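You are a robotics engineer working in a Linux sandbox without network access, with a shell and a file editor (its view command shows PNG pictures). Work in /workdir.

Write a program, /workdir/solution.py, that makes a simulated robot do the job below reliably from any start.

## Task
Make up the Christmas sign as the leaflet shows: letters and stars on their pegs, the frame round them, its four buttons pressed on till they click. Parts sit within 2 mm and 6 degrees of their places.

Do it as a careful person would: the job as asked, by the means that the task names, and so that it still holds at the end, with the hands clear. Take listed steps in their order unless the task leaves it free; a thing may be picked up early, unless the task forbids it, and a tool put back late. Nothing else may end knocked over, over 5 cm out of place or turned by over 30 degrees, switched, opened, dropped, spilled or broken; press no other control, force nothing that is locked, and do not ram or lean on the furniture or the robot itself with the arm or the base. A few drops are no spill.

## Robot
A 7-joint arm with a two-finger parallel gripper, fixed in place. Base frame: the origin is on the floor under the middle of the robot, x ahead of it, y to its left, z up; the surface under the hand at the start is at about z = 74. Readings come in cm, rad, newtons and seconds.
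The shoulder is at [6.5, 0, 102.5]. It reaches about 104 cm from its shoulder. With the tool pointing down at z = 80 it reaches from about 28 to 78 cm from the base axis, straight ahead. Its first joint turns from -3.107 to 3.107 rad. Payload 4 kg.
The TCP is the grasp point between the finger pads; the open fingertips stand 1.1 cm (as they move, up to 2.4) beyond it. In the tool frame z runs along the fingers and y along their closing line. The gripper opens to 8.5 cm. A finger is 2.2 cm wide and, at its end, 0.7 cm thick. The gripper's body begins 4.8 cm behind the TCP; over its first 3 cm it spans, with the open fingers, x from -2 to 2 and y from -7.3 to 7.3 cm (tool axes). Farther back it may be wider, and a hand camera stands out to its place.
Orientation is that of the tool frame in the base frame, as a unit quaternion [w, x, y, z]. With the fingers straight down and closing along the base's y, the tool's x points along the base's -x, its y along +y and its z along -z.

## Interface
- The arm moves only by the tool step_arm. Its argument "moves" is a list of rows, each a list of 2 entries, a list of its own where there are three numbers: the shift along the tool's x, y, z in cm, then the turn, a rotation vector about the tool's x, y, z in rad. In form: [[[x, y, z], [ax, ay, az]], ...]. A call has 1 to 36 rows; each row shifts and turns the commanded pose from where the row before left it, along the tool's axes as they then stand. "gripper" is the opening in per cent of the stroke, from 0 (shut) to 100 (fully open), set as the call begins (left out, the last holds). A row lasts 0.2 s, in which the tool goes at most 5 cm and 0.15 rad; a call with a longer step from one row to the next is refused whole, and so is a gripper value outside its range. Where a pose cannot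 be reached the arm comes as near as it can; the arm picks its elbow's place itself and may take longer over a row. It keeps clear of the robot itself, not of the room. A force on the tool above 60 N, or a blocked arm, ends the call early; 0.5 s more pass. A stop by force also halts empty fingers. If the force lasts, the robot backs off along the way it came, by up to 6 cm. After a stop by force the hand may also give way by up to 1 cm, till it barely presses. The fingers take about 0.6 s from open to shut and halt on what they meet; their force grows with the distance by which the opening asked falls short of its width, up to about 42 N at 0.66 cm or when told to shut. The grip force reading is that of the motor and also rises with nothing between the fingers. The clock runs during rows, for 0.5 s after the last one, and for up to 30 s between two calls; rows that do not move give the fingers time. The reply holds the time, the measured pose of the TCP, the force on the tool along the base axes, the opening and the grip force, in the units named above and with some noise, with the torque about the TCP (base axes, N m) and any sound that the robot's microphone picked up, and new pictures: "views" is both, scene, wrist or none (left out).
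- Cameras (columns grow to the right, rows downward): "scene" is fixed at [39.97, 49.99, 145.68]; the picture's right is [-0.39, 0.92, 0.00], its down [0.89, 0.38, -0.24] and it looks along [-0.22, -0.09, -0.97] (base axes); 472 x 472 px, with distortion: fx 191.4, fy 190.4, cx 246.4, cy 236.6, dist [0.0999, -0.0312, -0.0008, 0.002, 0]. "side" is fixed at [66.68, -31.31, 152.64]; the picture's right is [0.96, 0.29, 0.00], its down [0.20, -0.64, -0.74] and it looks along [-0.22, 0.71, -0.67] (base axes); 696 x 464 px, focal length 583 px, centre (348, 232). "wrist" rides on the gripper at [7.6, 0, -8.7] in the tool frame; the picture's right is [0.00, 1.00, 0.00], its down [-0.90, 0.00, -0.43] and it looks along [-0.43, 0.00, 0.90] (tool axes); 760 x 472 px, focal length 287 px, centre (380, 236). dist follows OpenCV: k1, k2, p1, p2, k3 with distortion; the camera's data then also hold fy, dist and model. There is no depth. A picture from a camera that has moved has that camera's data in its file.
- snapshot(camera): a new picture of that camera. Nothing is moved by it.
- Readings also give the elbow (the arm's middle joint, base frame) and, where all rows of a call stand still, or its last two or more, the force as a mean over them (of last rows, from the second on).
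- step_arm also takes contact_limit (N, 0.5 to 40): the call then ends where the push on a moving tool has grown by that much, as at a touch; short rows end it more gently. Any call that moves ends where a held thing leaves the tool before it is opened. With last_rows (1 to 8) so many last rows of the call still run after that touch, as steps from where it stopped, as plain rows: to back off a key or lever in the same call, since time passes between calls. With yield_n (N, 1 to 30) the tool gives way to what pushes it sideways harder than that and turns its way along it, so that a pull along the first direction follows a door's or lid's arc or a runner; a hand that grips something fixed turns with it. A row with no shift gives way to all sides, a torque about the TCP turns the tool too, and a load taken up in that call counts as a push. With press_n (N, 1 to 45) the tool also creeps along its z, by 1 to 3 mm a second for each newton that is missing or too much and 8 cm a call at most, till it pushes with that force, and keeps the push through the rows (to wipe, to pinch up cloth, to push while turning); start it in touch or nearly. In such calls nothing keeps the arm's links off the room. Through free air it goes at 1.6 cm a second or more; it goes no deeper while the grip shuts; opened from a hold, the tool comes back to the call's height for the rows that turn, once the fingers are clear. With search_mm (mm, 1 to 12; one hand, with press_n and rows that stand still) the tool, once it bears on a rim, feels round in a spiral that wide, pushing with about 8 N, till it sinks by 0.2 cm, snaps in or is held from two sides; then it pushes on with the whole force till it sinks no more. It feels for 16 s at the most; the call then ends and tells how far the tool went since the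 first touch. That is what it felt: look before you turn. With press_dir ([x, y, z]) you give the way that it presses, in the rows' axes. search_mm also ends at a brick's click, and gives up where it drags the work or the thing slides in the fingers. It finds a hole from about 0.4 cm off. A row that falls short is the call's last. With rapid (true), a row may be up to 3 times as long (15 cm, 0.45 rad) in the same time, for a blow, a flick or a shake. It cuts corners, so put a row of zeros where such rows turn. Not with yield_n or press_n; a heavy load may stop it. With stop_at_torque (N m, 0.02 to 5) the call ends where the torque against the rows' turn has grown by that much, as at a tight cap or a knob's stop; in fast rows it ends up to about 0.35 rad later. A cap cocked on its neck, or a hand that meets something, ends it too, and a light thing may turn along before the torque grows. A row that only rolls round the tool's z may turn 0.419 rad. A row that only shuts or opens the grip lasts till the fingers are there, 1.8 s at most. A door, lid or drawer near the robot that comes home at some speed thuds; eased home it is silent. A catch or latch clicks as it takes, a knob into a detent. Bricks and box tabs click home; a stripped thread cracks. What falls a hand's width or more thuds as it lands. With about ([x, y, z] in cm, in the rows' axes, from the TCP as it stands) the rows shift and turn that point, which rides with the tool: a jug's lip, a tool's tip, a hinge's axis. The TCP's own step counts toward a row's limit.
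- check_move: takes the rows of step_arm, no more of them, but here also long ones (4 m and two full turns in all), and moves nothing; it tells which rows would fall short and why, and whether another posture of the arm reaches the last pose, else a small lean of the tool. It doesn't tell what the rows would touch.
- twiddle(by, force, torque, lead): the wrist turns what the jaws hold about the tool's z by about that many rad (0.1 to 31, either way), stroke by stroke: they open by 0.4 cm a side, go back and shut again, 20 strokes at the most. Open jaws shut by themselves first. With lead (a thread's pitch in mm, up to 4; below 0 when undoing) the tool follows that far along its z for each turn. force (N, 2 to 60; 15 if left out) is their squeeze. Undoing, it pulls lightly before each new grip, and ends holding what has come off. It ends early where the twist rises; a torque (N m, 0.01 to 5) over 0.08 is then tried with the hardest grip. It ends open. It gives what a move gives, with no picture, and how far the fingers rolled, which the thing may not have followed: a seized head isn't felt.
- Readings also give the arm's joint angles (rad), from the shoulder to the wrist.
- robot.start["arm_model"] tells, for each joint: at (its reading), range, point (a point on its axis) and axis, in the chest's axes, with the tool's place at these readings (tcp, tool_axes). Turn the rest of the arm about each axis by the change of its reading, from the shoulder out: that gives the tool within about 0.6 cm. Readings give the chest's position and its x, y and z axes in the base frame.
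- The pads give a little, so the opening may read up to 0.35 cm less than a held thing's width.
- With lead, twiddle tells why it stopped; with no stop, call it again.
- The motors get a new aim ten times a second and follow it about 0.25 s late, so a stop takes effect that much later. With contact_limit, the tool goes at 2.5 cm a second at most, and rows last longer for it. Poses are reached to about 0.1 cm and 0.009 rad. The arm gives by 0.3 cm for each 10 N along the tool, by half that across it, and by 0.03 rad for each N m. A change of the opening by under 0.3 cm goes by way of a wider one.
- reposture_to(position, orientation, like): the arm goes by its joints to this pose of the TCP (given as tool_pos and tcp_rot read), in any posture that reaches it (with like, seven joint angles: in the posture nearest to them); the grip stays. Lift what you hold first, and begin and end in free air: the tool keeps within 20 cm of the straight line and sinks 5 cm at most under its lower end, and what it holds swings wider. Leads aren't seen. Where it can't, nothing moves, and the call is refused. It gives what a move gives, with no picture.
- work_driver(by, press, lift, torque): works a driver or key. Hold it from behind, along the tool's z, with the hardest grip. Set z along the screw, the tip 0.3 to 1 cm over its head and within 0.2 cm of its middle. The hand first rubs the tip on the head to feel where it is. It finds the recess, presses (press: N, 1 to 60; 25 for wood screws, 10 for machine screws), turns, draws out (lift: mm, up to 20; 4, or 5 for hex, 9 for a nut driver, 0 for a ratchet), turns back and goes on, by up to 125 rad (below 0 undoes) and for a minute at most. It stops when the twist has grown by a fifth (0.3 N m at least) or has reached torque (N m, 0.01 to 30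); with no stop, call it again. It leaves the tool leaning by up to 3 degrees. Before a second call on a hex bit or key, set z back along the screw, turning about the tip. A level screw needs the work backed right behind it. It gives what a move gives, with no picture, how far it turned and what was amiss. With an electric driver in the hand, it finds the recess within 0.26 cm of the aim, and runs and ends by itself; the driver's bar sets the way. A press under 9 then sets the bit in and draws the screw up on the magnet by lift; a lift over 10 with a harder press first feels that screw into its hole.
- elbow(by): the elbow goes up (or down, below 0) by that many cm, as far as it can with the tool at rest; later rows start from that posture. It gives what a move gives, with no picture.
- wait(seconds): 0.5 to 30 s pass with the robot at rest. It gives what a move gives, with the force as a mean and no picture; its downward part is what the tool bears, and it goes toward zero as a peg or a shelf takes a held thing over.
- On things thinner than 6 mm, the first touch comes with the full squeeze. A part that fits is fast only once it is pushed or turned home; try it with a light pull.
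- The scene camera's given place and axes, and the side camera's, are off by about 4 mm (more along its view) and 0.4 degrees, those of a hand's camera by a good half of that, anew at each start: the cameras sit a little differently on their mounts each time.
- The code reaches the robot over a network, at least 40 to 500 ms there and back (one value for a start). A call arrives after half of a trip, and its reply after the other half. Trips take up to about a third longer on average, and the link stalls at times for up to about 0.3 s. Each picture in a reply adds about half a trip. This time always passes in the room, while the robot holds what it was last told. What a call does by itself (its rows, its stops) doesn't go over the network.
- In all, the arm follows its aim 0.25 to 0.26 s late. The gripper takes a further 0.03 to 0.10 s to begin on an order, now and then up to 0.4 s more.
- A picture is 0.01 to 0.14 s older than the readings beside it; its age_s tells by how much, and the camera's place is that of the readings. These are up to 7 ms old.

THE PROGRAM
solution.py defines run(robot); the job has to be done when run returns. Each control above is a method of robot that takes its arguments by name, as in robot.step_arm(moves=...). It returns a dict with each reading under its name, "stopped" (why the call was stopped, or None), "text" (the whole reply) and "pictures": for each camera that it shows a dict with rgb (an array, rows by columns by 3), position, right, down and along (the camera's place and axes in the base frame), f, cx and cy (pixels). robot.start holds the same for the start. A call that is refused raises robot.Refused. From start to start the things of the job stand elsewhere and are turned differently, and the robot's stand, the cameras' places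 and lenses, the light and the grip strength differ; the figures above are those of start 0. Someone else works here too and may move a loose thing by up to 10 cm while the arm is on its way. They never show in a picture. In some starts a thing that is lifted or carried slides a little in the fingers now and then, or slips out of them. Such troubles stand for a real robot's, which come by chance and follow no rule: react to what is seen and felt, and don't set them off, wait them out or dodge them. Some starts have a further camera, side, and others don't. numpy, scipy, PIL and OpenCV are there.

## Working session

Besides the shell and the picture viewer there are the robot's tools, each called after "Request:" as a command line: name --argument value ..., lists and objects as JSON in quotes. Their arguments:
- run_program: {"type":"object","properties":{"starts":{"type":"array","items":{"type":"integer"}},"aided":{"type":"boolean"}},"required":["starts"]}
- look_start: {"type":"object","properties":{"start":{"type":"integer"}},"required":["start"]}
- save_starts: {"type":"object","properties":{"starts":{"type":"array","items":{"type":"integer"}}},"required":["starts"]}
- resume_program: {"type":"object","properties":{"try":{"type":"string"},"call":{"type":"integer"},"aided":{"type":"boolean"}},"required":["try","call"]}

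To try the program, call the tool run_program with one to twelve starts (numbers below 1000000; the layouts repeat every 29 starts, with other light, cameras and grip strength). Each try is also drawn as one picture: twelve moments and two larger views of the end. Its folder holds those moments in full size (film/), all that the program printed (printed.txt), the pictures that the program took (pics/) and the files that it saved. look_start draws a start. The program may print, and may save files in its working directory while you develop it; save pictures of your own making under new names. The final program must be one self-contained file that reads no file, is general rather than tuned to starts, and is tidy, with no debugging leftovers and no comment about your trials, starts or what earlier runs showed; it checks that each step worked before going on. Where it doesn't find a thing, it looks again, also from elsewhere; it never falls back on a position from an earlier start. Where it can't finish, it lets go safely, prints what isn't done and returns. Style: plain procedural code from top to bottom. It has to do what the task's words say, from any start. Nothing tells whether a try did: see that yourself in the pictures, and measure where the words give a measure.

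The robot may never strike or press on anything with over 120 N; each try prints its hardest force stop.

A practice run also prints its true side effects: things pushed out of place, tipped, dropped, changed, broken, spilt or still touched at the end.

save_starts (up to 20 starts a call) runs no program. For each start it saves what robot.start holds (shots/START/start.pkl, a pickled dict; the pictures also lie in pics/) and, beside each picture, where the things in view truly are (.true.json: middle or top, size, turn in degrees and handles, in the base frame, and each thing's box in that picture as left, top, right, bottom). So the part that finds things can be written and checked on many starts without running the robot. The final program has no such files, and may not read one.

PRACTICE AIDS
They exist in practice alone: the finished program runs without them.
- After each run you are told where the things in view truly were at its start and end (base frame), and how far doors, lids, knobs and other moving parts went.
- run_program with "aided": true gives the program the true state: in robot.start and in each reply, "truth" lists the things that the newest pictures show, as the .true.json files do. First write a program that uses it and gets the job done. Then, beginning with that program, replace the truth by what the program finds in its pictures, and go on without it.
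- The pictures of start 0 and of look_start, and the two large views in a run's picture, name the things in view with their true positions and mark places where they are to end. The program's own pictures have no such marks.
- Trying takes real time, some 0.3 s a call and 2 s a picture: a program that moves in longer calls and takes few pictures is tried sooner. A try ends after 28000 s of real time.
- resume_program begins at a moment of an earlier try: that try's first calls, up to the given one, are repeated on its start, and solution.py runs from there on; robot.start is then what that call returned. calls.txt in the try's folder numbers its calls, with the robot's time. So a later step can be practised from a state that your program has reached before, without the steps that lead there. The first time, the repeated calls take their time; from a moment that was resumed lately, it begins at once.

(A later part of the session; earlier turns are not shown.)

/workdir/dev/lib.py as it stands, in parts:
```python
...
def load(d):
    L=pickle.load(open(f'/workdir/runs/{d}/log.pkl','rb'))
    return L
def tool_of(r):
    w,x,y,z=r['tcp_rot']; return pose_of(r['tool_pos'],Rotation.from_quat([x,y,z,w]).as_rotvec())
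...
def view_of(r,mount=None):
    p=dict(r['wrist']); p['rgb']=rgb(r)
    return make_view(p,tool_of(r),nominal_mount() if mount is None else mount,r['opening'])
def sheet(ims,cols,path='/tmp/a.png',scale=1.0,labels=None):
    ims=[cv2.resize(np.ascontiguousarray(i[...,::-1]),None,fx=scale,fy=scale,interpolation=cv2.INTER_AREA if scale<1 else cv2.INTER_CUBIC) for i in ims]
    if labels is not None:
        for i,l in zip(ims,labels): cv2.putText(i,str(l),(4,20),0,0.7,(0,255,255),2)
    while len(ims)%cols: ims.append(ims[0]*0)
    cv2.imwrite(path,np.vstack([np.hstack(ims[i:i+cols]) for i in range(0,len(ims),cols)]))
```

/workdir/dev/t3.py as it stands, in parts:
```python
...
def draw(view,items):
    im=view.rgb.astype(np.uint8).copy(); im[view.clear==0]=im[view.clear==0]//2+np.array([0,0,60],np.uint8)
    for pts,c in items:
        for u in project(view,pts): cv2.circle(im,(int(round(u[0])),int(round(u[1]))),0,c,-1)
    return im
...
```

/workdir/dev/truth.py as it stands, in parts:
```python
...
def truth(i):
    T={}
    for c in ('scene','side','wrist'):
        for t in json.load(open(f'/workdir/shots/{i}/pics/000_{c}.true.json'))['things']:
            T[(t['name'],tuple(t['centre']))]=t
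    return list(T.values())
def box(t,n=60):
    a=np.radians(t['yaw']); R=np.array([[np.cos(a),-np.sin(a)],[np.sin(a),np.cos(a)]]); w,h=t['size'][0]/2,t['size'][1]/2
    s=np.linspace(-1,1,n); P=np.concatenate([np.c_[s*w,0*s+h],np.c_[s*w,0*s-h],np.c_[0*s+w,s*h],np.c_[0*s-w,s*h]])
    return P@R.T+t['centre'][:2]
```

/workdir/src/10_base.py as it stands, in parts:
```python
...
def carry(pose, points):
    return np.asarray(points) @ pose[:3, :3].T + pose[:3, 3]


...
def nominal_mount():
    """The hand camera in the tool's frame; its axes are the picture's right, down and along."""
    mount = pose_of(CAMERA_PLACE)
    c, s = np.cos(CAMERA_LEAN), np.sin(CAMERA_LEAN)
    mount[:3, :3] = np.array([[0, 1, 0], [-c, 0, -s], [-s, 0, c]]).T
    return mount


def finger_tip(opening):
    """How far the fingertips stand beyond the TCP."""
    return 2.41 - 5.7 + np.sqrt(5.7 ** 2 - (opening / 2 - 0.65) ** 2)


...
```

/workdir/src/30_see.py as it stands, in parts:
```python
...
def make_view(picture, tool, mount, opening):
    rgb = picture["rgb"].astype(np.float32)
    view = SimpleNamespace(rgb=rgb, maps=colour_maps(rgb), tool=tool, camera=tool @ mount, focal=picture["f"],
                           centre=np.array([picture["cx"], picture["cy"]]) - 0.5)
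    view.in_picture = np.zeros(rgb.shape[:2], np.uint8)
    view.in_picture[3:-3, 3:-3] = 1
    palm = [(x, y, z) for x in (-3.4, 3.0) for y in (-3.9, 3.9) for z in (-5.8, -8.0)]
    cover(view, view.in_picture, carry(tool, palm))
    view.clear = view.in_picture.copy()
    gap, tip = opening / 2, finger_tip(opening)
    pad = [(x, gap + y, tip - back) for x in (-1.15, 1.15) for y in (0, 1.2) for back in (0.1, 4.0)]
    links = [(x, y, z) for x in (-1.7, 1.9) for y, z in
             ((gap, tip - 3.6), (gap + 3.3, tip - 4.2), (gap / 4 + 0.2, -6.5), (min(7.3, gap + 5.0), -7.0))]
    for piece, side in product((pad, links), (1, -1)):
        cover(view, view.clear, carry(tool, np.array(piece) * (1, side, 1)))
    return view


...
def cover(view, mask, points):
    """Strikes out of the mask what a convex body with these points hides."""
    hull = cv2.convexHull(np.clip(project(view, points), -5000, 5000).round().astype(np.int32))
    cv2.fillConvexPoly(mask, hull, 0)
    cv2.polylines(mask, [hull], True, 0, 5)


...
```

```bash
cd /workdir; cat dev/lib.py dev/logtail.py dev/collect.py dev/t3.py dev/cal2.py dev/truth.py; ls runs
```

```text
import glob, pickle, time, sys
for _f in sorted(glob.glob('/workdir/src/*.py')): exec(compile(open(_f).read(),_f,'exec'))
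np.set_printoptions(precision=3,suppress=True,linewidth=200)
def load(d):
    L=pickle.load(open(f'/workdir/runs/{d}/log.pkl','rb'))
    return L
def tool_of(r):
    w,x,y,z=r['tcp_rot']; return pose_of(r['tool_pos'],Rotation.from_quat([x,y,z,w]).as_rotvec())
def rgb(r): return cv2.imdecode(r['wrist']['png'],1)
def view_of(r,mount=None):
    p=dict(r['wrist']); p['rgb']=rgb(r)
    return make_view(p,tool_of(r),nominal_mount() if mount is None else mount,r['opening'])
def sheet(ims,cols,path='/tmp/a.png',scale=1.0,labels=None):
    ims=[cv2.resize(np.ascontiguousarray(i[...,::-1]),None,fx=scale,fy=scale,interpolation=cv2.INTER_AREA if scale<1 else cv2.INTER_CUBIC) for i in ims]
    if labels is not None:
        for i,l in zip(ims,labels): cv2.putText(i,str(l),(4,20),0,0.7,(0,255,255),2)
    while len(ims)%cols: ims.append(ims[0]*0)
    cv2.imwrite(path,np.vstack([np.hstack(ims[i:i+cols]) for i in range(0,len(ims),cols)]))


_run = run
def run(robot):
    import pickle, time, traceback
    log = []
    def keep(name, kw, r):
        d = {k: v for k, v in r.items() if k != 'pictures'}
        if 'wrist' in r.get('pictures', {}):
            p = dict(r['pictures']['wrist']); p['png'] = cv2.imencode('.png', p.pop('rgb'))[1]; d['wrist'] = p
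        d['call'] = (name, kw); d['tag'] = DEV.get('tag'); log.append(d); DEV['n'] = len(log) - 1
    class Wrap:
        start = robot.start; Refused = robot.Refused
        def __getattr__(self, name):
            def f(**kw):
                r = getattr(robot, name)(**kw)
                if name != 'check_move': keep(name, kw, r)
                return r
            return f
    keep('start', {}, robot.start)
    t0 = time.time()
    try:
        _run(Wrap())
    finally:
        pickle.dump(log, open('log.pkl', 'wb')); pickle.dump(DEV, open('dev.pkl', 'wb'))
        print('real', round(time.time() - t0), 'cpu', round(time.process_time()))
DEV = {}
def run(robot):
    job=SimpleNamespace(robot=robot,mount=nominal_mount()); note_reply(job,robot.start); job.aim=job.tool.copy()
    b=np.array([t['centre'] for t in robot.start['truth'] if 'board' in t['name']][0])
    def go(p):
        assert reachable(p),posture_for(p)
        ok=send(job,in_short_steps(job.aim,polar_path([polar_of(job.aim),polar_of(p)])),rest=2,picture=True)
        if not ok: print(job.reply['text'])
    az=azimuth_of(job.tool[:3,3])
    send(job,line_to(job.aim,shifted(job.aim,(108-job.aim[2,3])*UP),4))
    DEV['tag']='first'
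    take_posture(job,look_pose(SHOULDER+50*heading(az),44,0,0.3)); send(job,[],rest=1,picture=True)
    az=azimuth_of(b); DEV['tag']='survey'
    for r,a in [(38,-.6),(38,0),(38,.6),(62,.42),(62,0),(62,-.42)]:
        go(look_pose(SHOULDER+r*heading(az+a),38))
    DEV['tag']='calib'
    near=b-4*heading(az)
    for h,spin,tilt in [(22,-1.57,0.4),(19,-1.57,-0.15),(20,0,0.1),(19,1.57,-0.15),(22,1.57,0.4)]:
        go(look_pose(near+(0.4-tilt)*12*heading(az+spin),h,spin,tilt))
    print(job.reply['joint angles'],job.reply['t'])
from lib import *
def newjob():
    steps=board_places()
    return SimpleNamespace(table=74.0,board=None,leaflet=None,held=None,places=[p for s in steps for p in s],mount=nominal_mount())
def draw(view,items):
    im=view.rgb.astype(np.uint8).copy(); im[view.clear==0]=im[view.clear==0]//2+np.array([0,0,60],np.uint8)
    for pts,c in items:
        for u in project(view,pts): cv2.circle(im,(int(round(u[0])),int(round(u[1]))),0,c,-1)
    return im
NAMES={'thick red h':('H','red'),'thick red o':('O','red'),'thick green h':('H','green'),'thick green o':('O','green'),'thick white h':('H','white'),'thick white o':('O','white'),'thick star':('star','yellow'),'long frame strip':('long strip','brown'),'short frame strip':('short strip','brown'),'corner button':('button','red')}
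def tpose(t):
    p=flat_pose(*t['centre'][:2],74,np.radians(t['yaw']))
    return p@pose_of((0,-0.23,0)) if 'star' in t['name'] else p
if __name__=='__main__':
  from truth import truth
  ims=[]
  for d in sys.argv[1:]:
    L=[r for r in load(d) if 'wrist' in r]; T=truth(int(d.split('start')[1]))
    job=newjob(); v=view_of(L[1]); t0=time.time()
    b=find_board(job,v,v.camera[:3,3],45); tb=[t for t in T if 'board' in t['name']][0]
    print(d,'board',b and (b.pose[:3,3],np.degrees(yaw_of(b.pose)),b.marks,b.edges.good.mean()),tb['centre'],tb['yaw'],time.time()-t0)
    job.board=tpose(tb)
    t0=time.time(); job.leaflet=find_leaflet(job,view_of(L[6])); print('leaflet',job.leaflet is not None and (job.leaflet[:3,3],np.degrees(yaw_of(job.leaflet))),time.time()-t0)
    for r in L[2:8]:
        v=view_of(r); t0=time.time(); out=[]; items=[]
        for n,(k,c) in NAMES.items():
            part=SimpleNamespace(shape=SHAPES[k],colour=c)
            for m,p in find_parts(job,v,part,v.camera[:3,3],36):
                e=min(np.linalg.norm(tpose(t)[:2,3]-p[:2,3]) for t in T if t['name']==n)
                out.append(f'{c[:1]}{k[:2]} {m:.2f}'+(f' !!{e:.1f}' if e>.7 else '')); items.append((carry(p,part.shape.hull),(0,255,255)))
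        print(round(time.time()-t0,1),*out,sep=' | ')
        if job.leaflet is not None: items.append((carry(job.leaflet,LEAFLET[0]),(0,255,0)))
        ims.append(draw(v,items))
  sheet(ims[:6],3,scale=.85)
from cal import *
V=cams(pickle.load(open('../runs/004_start2/log.pkl','rb')))
P,N=grid_pts()
Rb=Rot.from_euler('z',np.radians(-44)).as_matrix(); tb=np.array([46.7,43.1,75.5])
M=[]
for v in V:
    R=v['Rc'].T@Rb; t=v['Rc'].T@(tb-v['c'])
    for rng in (8,6,3,2):
        m,n,ok=measure(v,R,t,P,N,rng)
        f=lambda x:((pr(v,Rot.from_rotvec(x[:3]).as_matrix()@R,t+x[3:],P[ok])-m)*n).sum(1)
        s=least_squares(f,np.zeros(6),loss='cauchy',f_scale=rng/6)
        R=Rot.from_rotvec(s.x[:3]).as_matrix()@R; t=t+s.x[3:]
    M.append((m,n,ok)); print(ok.sum(),np.median(abs(s.fun)))
    v['R'],v['t']=R,t
Rm0=np.array([[0,1,0],[-np.cos(.445),0,-np.sin(.445)],[-np.sin(.445),0,np.cos(.445)]]).T
def model(x,v,mode):
    Rb=Rot.from_rotvec(x[3:6]).as_matrix(); tb=x[:3]
    if mode==0:
        Rc=v['Rt']@Rm0@Rot.from_rotvec(x[9:12]).as_matrix(); c=v['p']+v['Rt']@x[6:9]
    else:
        Rc=Rot.from_rotvec(x[15:18]).as_matrix()@v['Rc']@Rot.from_rotvec(x[9:12]).as_matrix()
        Rt=Rc@Rot.from_rotvec(x[18:21]).as_matrix().T@Rm0.T
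        c=v['p']+Rt@x[6:9]
    return Rc.T@Rb,Rc.T@(tb-c)
for mode in (0,1):
    def f(x):
        o=[]
        for v,(m,n,ok) in zip(V,M):
            R,t=model(x,v,mode); w=dict(v); w['f']=v['f']+x[13]; w['cx']=v['cx']+x[21];w['cy']=v['cy']+x[22]
            o.append(((pr(w,R,t,P[ok]*(1+x[12]))-m)*n).sum(1))
        return np.concatenate(o+[x[14:]*0.1,x[18:21]*1e3])
    x0=np.zeros(23); x0[:6]=[46.7,43.1,75.5,0,0,np.radians(-44)]; x0[6:9]=[7.6,0,-8.7]
    s=least_squares(f,x0,loss='cauchy',f_scale=0.5)
    print(mode,s.x,np.median(abs(s.fun)))
    for v in V:
        R,t=model(s.x,v,mode)
        print(Rot.from_matrix(R@v['R'].T).as_rotvec(), -R.T@t+v['R'].T@v['t']*(1+s.x[12]), v['c']-v['p']-v['Rc']@Rm0.T@np.array([7.6,0,-8.7]))
import json,pickle,numpy as np
def truth(i):
    T={}
    for c in ('scene','side','wrist'):
        for t in json.load(open(f'/workdir/shots/{i}/pics/000_{c}.true.json'))['things']:
            T[(t['name'],tuple(t['centre']))]=t
    return list(T.values())
def box(t,n=60):
    a=np.radians(t['yaw']); R=np.array([[np.cos(a),-np.sin(a)],[np.sin(a),np.cos(a)]]); w,h=t['size'][0]/2,t['size'][1]/2
    s=np.linspace(-1,1,n); P=np.concatenate([np.c_[s*w,0*s+h],np.c_[s*w,0*s-h],np.c_[0*s+w,s*h],np.c_[0*s-w,s*h]])
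    return P@R.T+t['centre'][:2]
003_start0
004_start2
005_start2
006_start10
006_start24
006_start5
```

```bash
cd /workdir/dev; cat > t4.py <<'E'
from t3 import *
from truth import truth
ims=[]
for d in ['006_start5','006_start10','006_start24']:
    L=[r for r in load(d) if 'wrist' in r]
    for i in (1,6):
        ims.append(draw(view_of(L[i]),[]))
sheet(ims,2)
E
python3 t4.py
```

```text
(no output)
```

View /tmp/a.png

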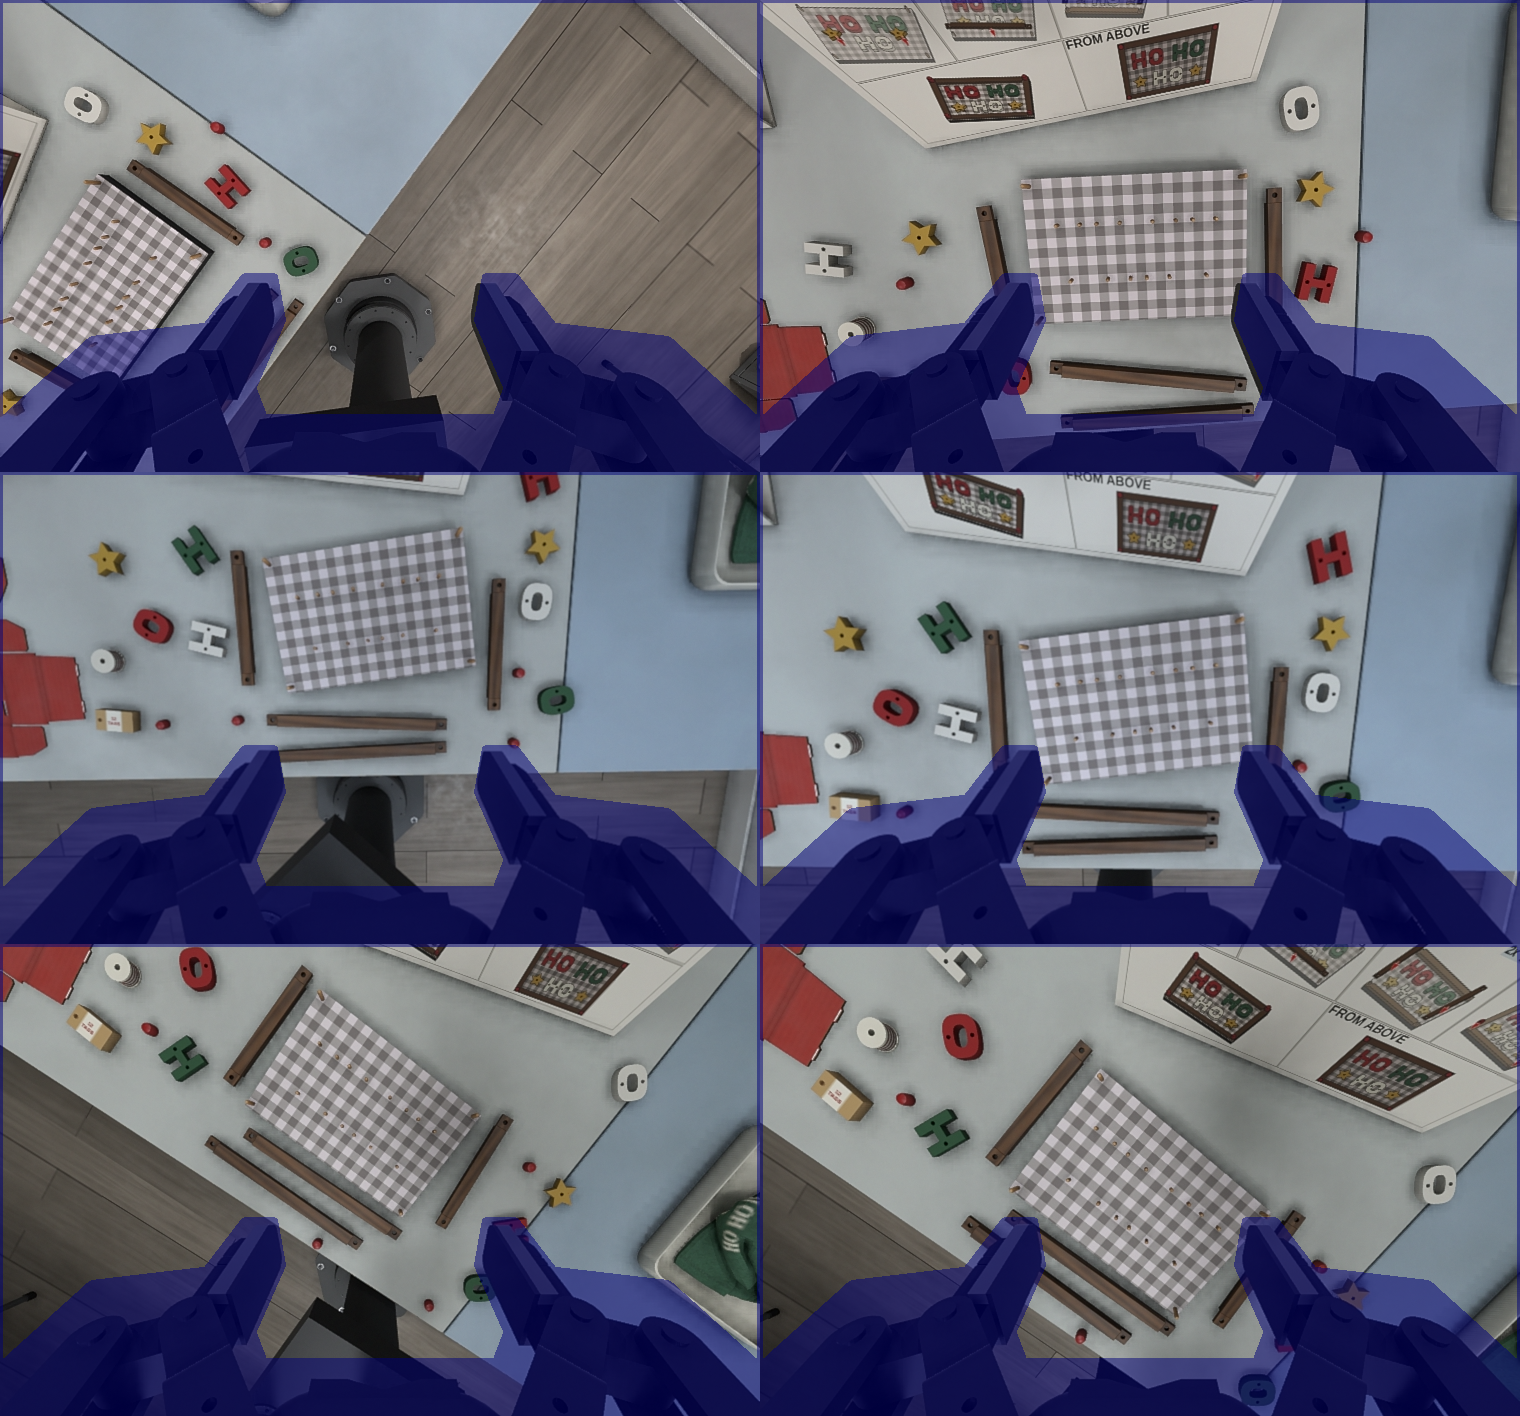

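```bash
cd /workdir/dev; cat > t5.py <<'E'
from truth import *
from collections import defaultdict
S=defaultdict(list)
for i in range(29):
    T=truth(i)
    parts=[t for t in T if any(k in t['name'] for k in('thick','strip','button'))]
    for t in T:
        if t in parts or 'board' in t['name']: continue
        d=min((np.linalg.norm(box(t)[:,None]-box(p)[None],axis=2).min(),p['name']) for p in parts)
        S[t['name']].append((round(d[0],1),t['size']))
for k,v in S.items(): print(k,len(v),v[0][1],v[-1][1],sorted(float(x[0]) for x in v)[:14])
print(truth(0)[0])
E
python3 t5.py; cd ..; cat runs/005_start2/calls.txt | head -30; ls runs/005_start2
```

```text
{'name': 'gingham peg board', 'centre': [49.2, 45.3, 75.9], 'size': [28.0, 19.0, 3.9], 'yaw': -51.0, 'tilt': 0, 'foot_top_z': [74.0, 77.9], 'box': [298, 279, 474, 416]}
1 10.7 s reposture_to
2 11.6 s step_arm
3 13.2 s step_arm
4 15.1 s step_arm
5 16.3 s step_arm
6 17.4 s step_arm
7 19.1 s step_arm
8 20.1 s step_arm
9 21.4 s step_arm
10 23.3 s step_arm
11 24.6 s step_arm
12 25.7 s step_arm
13 27.4 s step_arm
14 28.6 s step_arm
15 29.9 s step_arm
16 31.8 s step_arm
17 33.0 s step_arm
18 34.1 s step_arm
19 35.7 s step_arm
20 36.7 s step_arm
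21 38.0 s step_arm
22 40.0 s step_arm
23 41.1 s step_arm
24 42.3 s step_arm
25 43.9 s step_arm
26 44.9 s step_arm
27 47.5 s step_arm
28 49.2 s step_arm
29 50.2 s step_arm
30 51.3 s step_arm
calls.txt
film
film.png
log.pkl
pics
printed.txt
solution.py
```

```bash
cd /workdir/dev; cat > t6.py <<'E'
from lib import *
L=pickle.load(open('../runs/005_start2/log.pkl','rb'))
print(type(L[0]), L[1].keys() if isinstance(L[1],dict) else len(L[1]))
for d in ('004_start2','005_start2','003_start0'):
    L=pickle.load(open(f'../runs/{d}/log.pkl','rb'))
    print(d,[(i,r['opening']) for i,r in enumerate(L) if 'wrist' in r.get('pictures',{})])
E
python3 t6.py
```

```text
<class 'dict'> dict_keys(['stopped', 'text', 't', 'tool_pos', 'tcp_rot', 'contact_force', 'mean force', 'torque', 'opening', 'grip_force', 'joint angles', 'elbow', "joints allow a turn about the tool's z of", 'chest position', 'chest axes', 'pictures'])
004_start2 [(20, 8.53), (21, 8.53), (22, 8.53), (23, 8.53), (24, 8.53), (25, 8.53), (26, 8.53), (27, 8.53), (28, 8.53), (29, 8.53), (30, 8.53), (31, 8.53), (32, 8.53), (33, 8.53), (34, 8.53), (35, 8.53)]
005_start2 [(3, 8.53), (6, 8.53), (9, 8.53), (12, 8.53), (15, 8.53), (18, 8.53), (21, 8.53), (24, 8.53), (27, 8.53), (30, 8.53), (33, 8.53), (36, 8.53), (39, 8.53), (42, 8.53), (43, 8.53), (46, 8.53), (49, 8.53), (53, 8.53), (56, 8.53), (59, 8.53), (63, 8.53), (65, 5.93), (67, 4.26), (69, 2.11), (71, 0.0), (74, 8.53), (75, 8.53), (76, 8.53), (77, 8.53), (78, 8.53)]
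003_start0 [(0, 8.49), (1, 8.49), (2, 8.49), (3, 8.49), (4, 8.49), (5, 8.49), (6, 8.49), (7, 8.49), (9, 8.49), (10, 8.49), (11, 8.49), (12, 8.49), (15, 8.49), (16, 8.49), (17, 0.0)]
```

```bash
cd /workdir/dev; python3 - <<'E'
import re
s=open('../src/30_see.py').read()
a=s.index('    palm = ['); b=s.index('    return view')
s=s[:a]+'''    cover(view, view.in_picture, carry(tool, [(x, y, z) for x in (-3.0, 3.0) for y in (-3.2, 3.2) for z in (-6.6, -8.0)]))
    view.clear = view.in_picture.copy()
    gap, tip = opening / 2, finger_tip(opening)
    pad = [(x, gap + y, tip - back) for x in (-1.13, 1.13) for y, back in ((0, 0.05), (0.8, 0.05), (0, 4.0), (1.3, 4.0))]
    links = [(x, y, z) for x in (-1.5, 1.6) for y, z in
             ((gap, tip - 3.8), (gap + 2.6, tip - 5.4), (gap / 4 + 0.3, -7.0), (min(7.3, gap + 4.0), -8.0))]
    for piece, side in product((pad, links), (1, -1)):
        cover(view, view.clear, carry(tool, np.array(piece) * (1, side, 1)))
'''+s[b:]
open('../src/30_see.py','w').write(s)
E
cat > t6.py <<'E'
from lib import *
L=pickle.load(open('../runs/005_start2/log.pkl','rb'))
ims=[]
for i in (63,65,67,69):
    r=L[i]; p=r['pictures']['wrist']
    v=make_view(p,tool_of(r),nominal_mount(),r['opening'])
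    im=np.clip(v.rgb*1.5,0,255).astype(np.uint8)
    cv2.drawContours(im,cv2.findContours(v.clear,cv2.RETR_LIST,1)[0],-1,(0,255,255),1)
    ims.append(im[200:])
sheet(ims,2)
E
python3 t6.py
```

```text
(no output)
```

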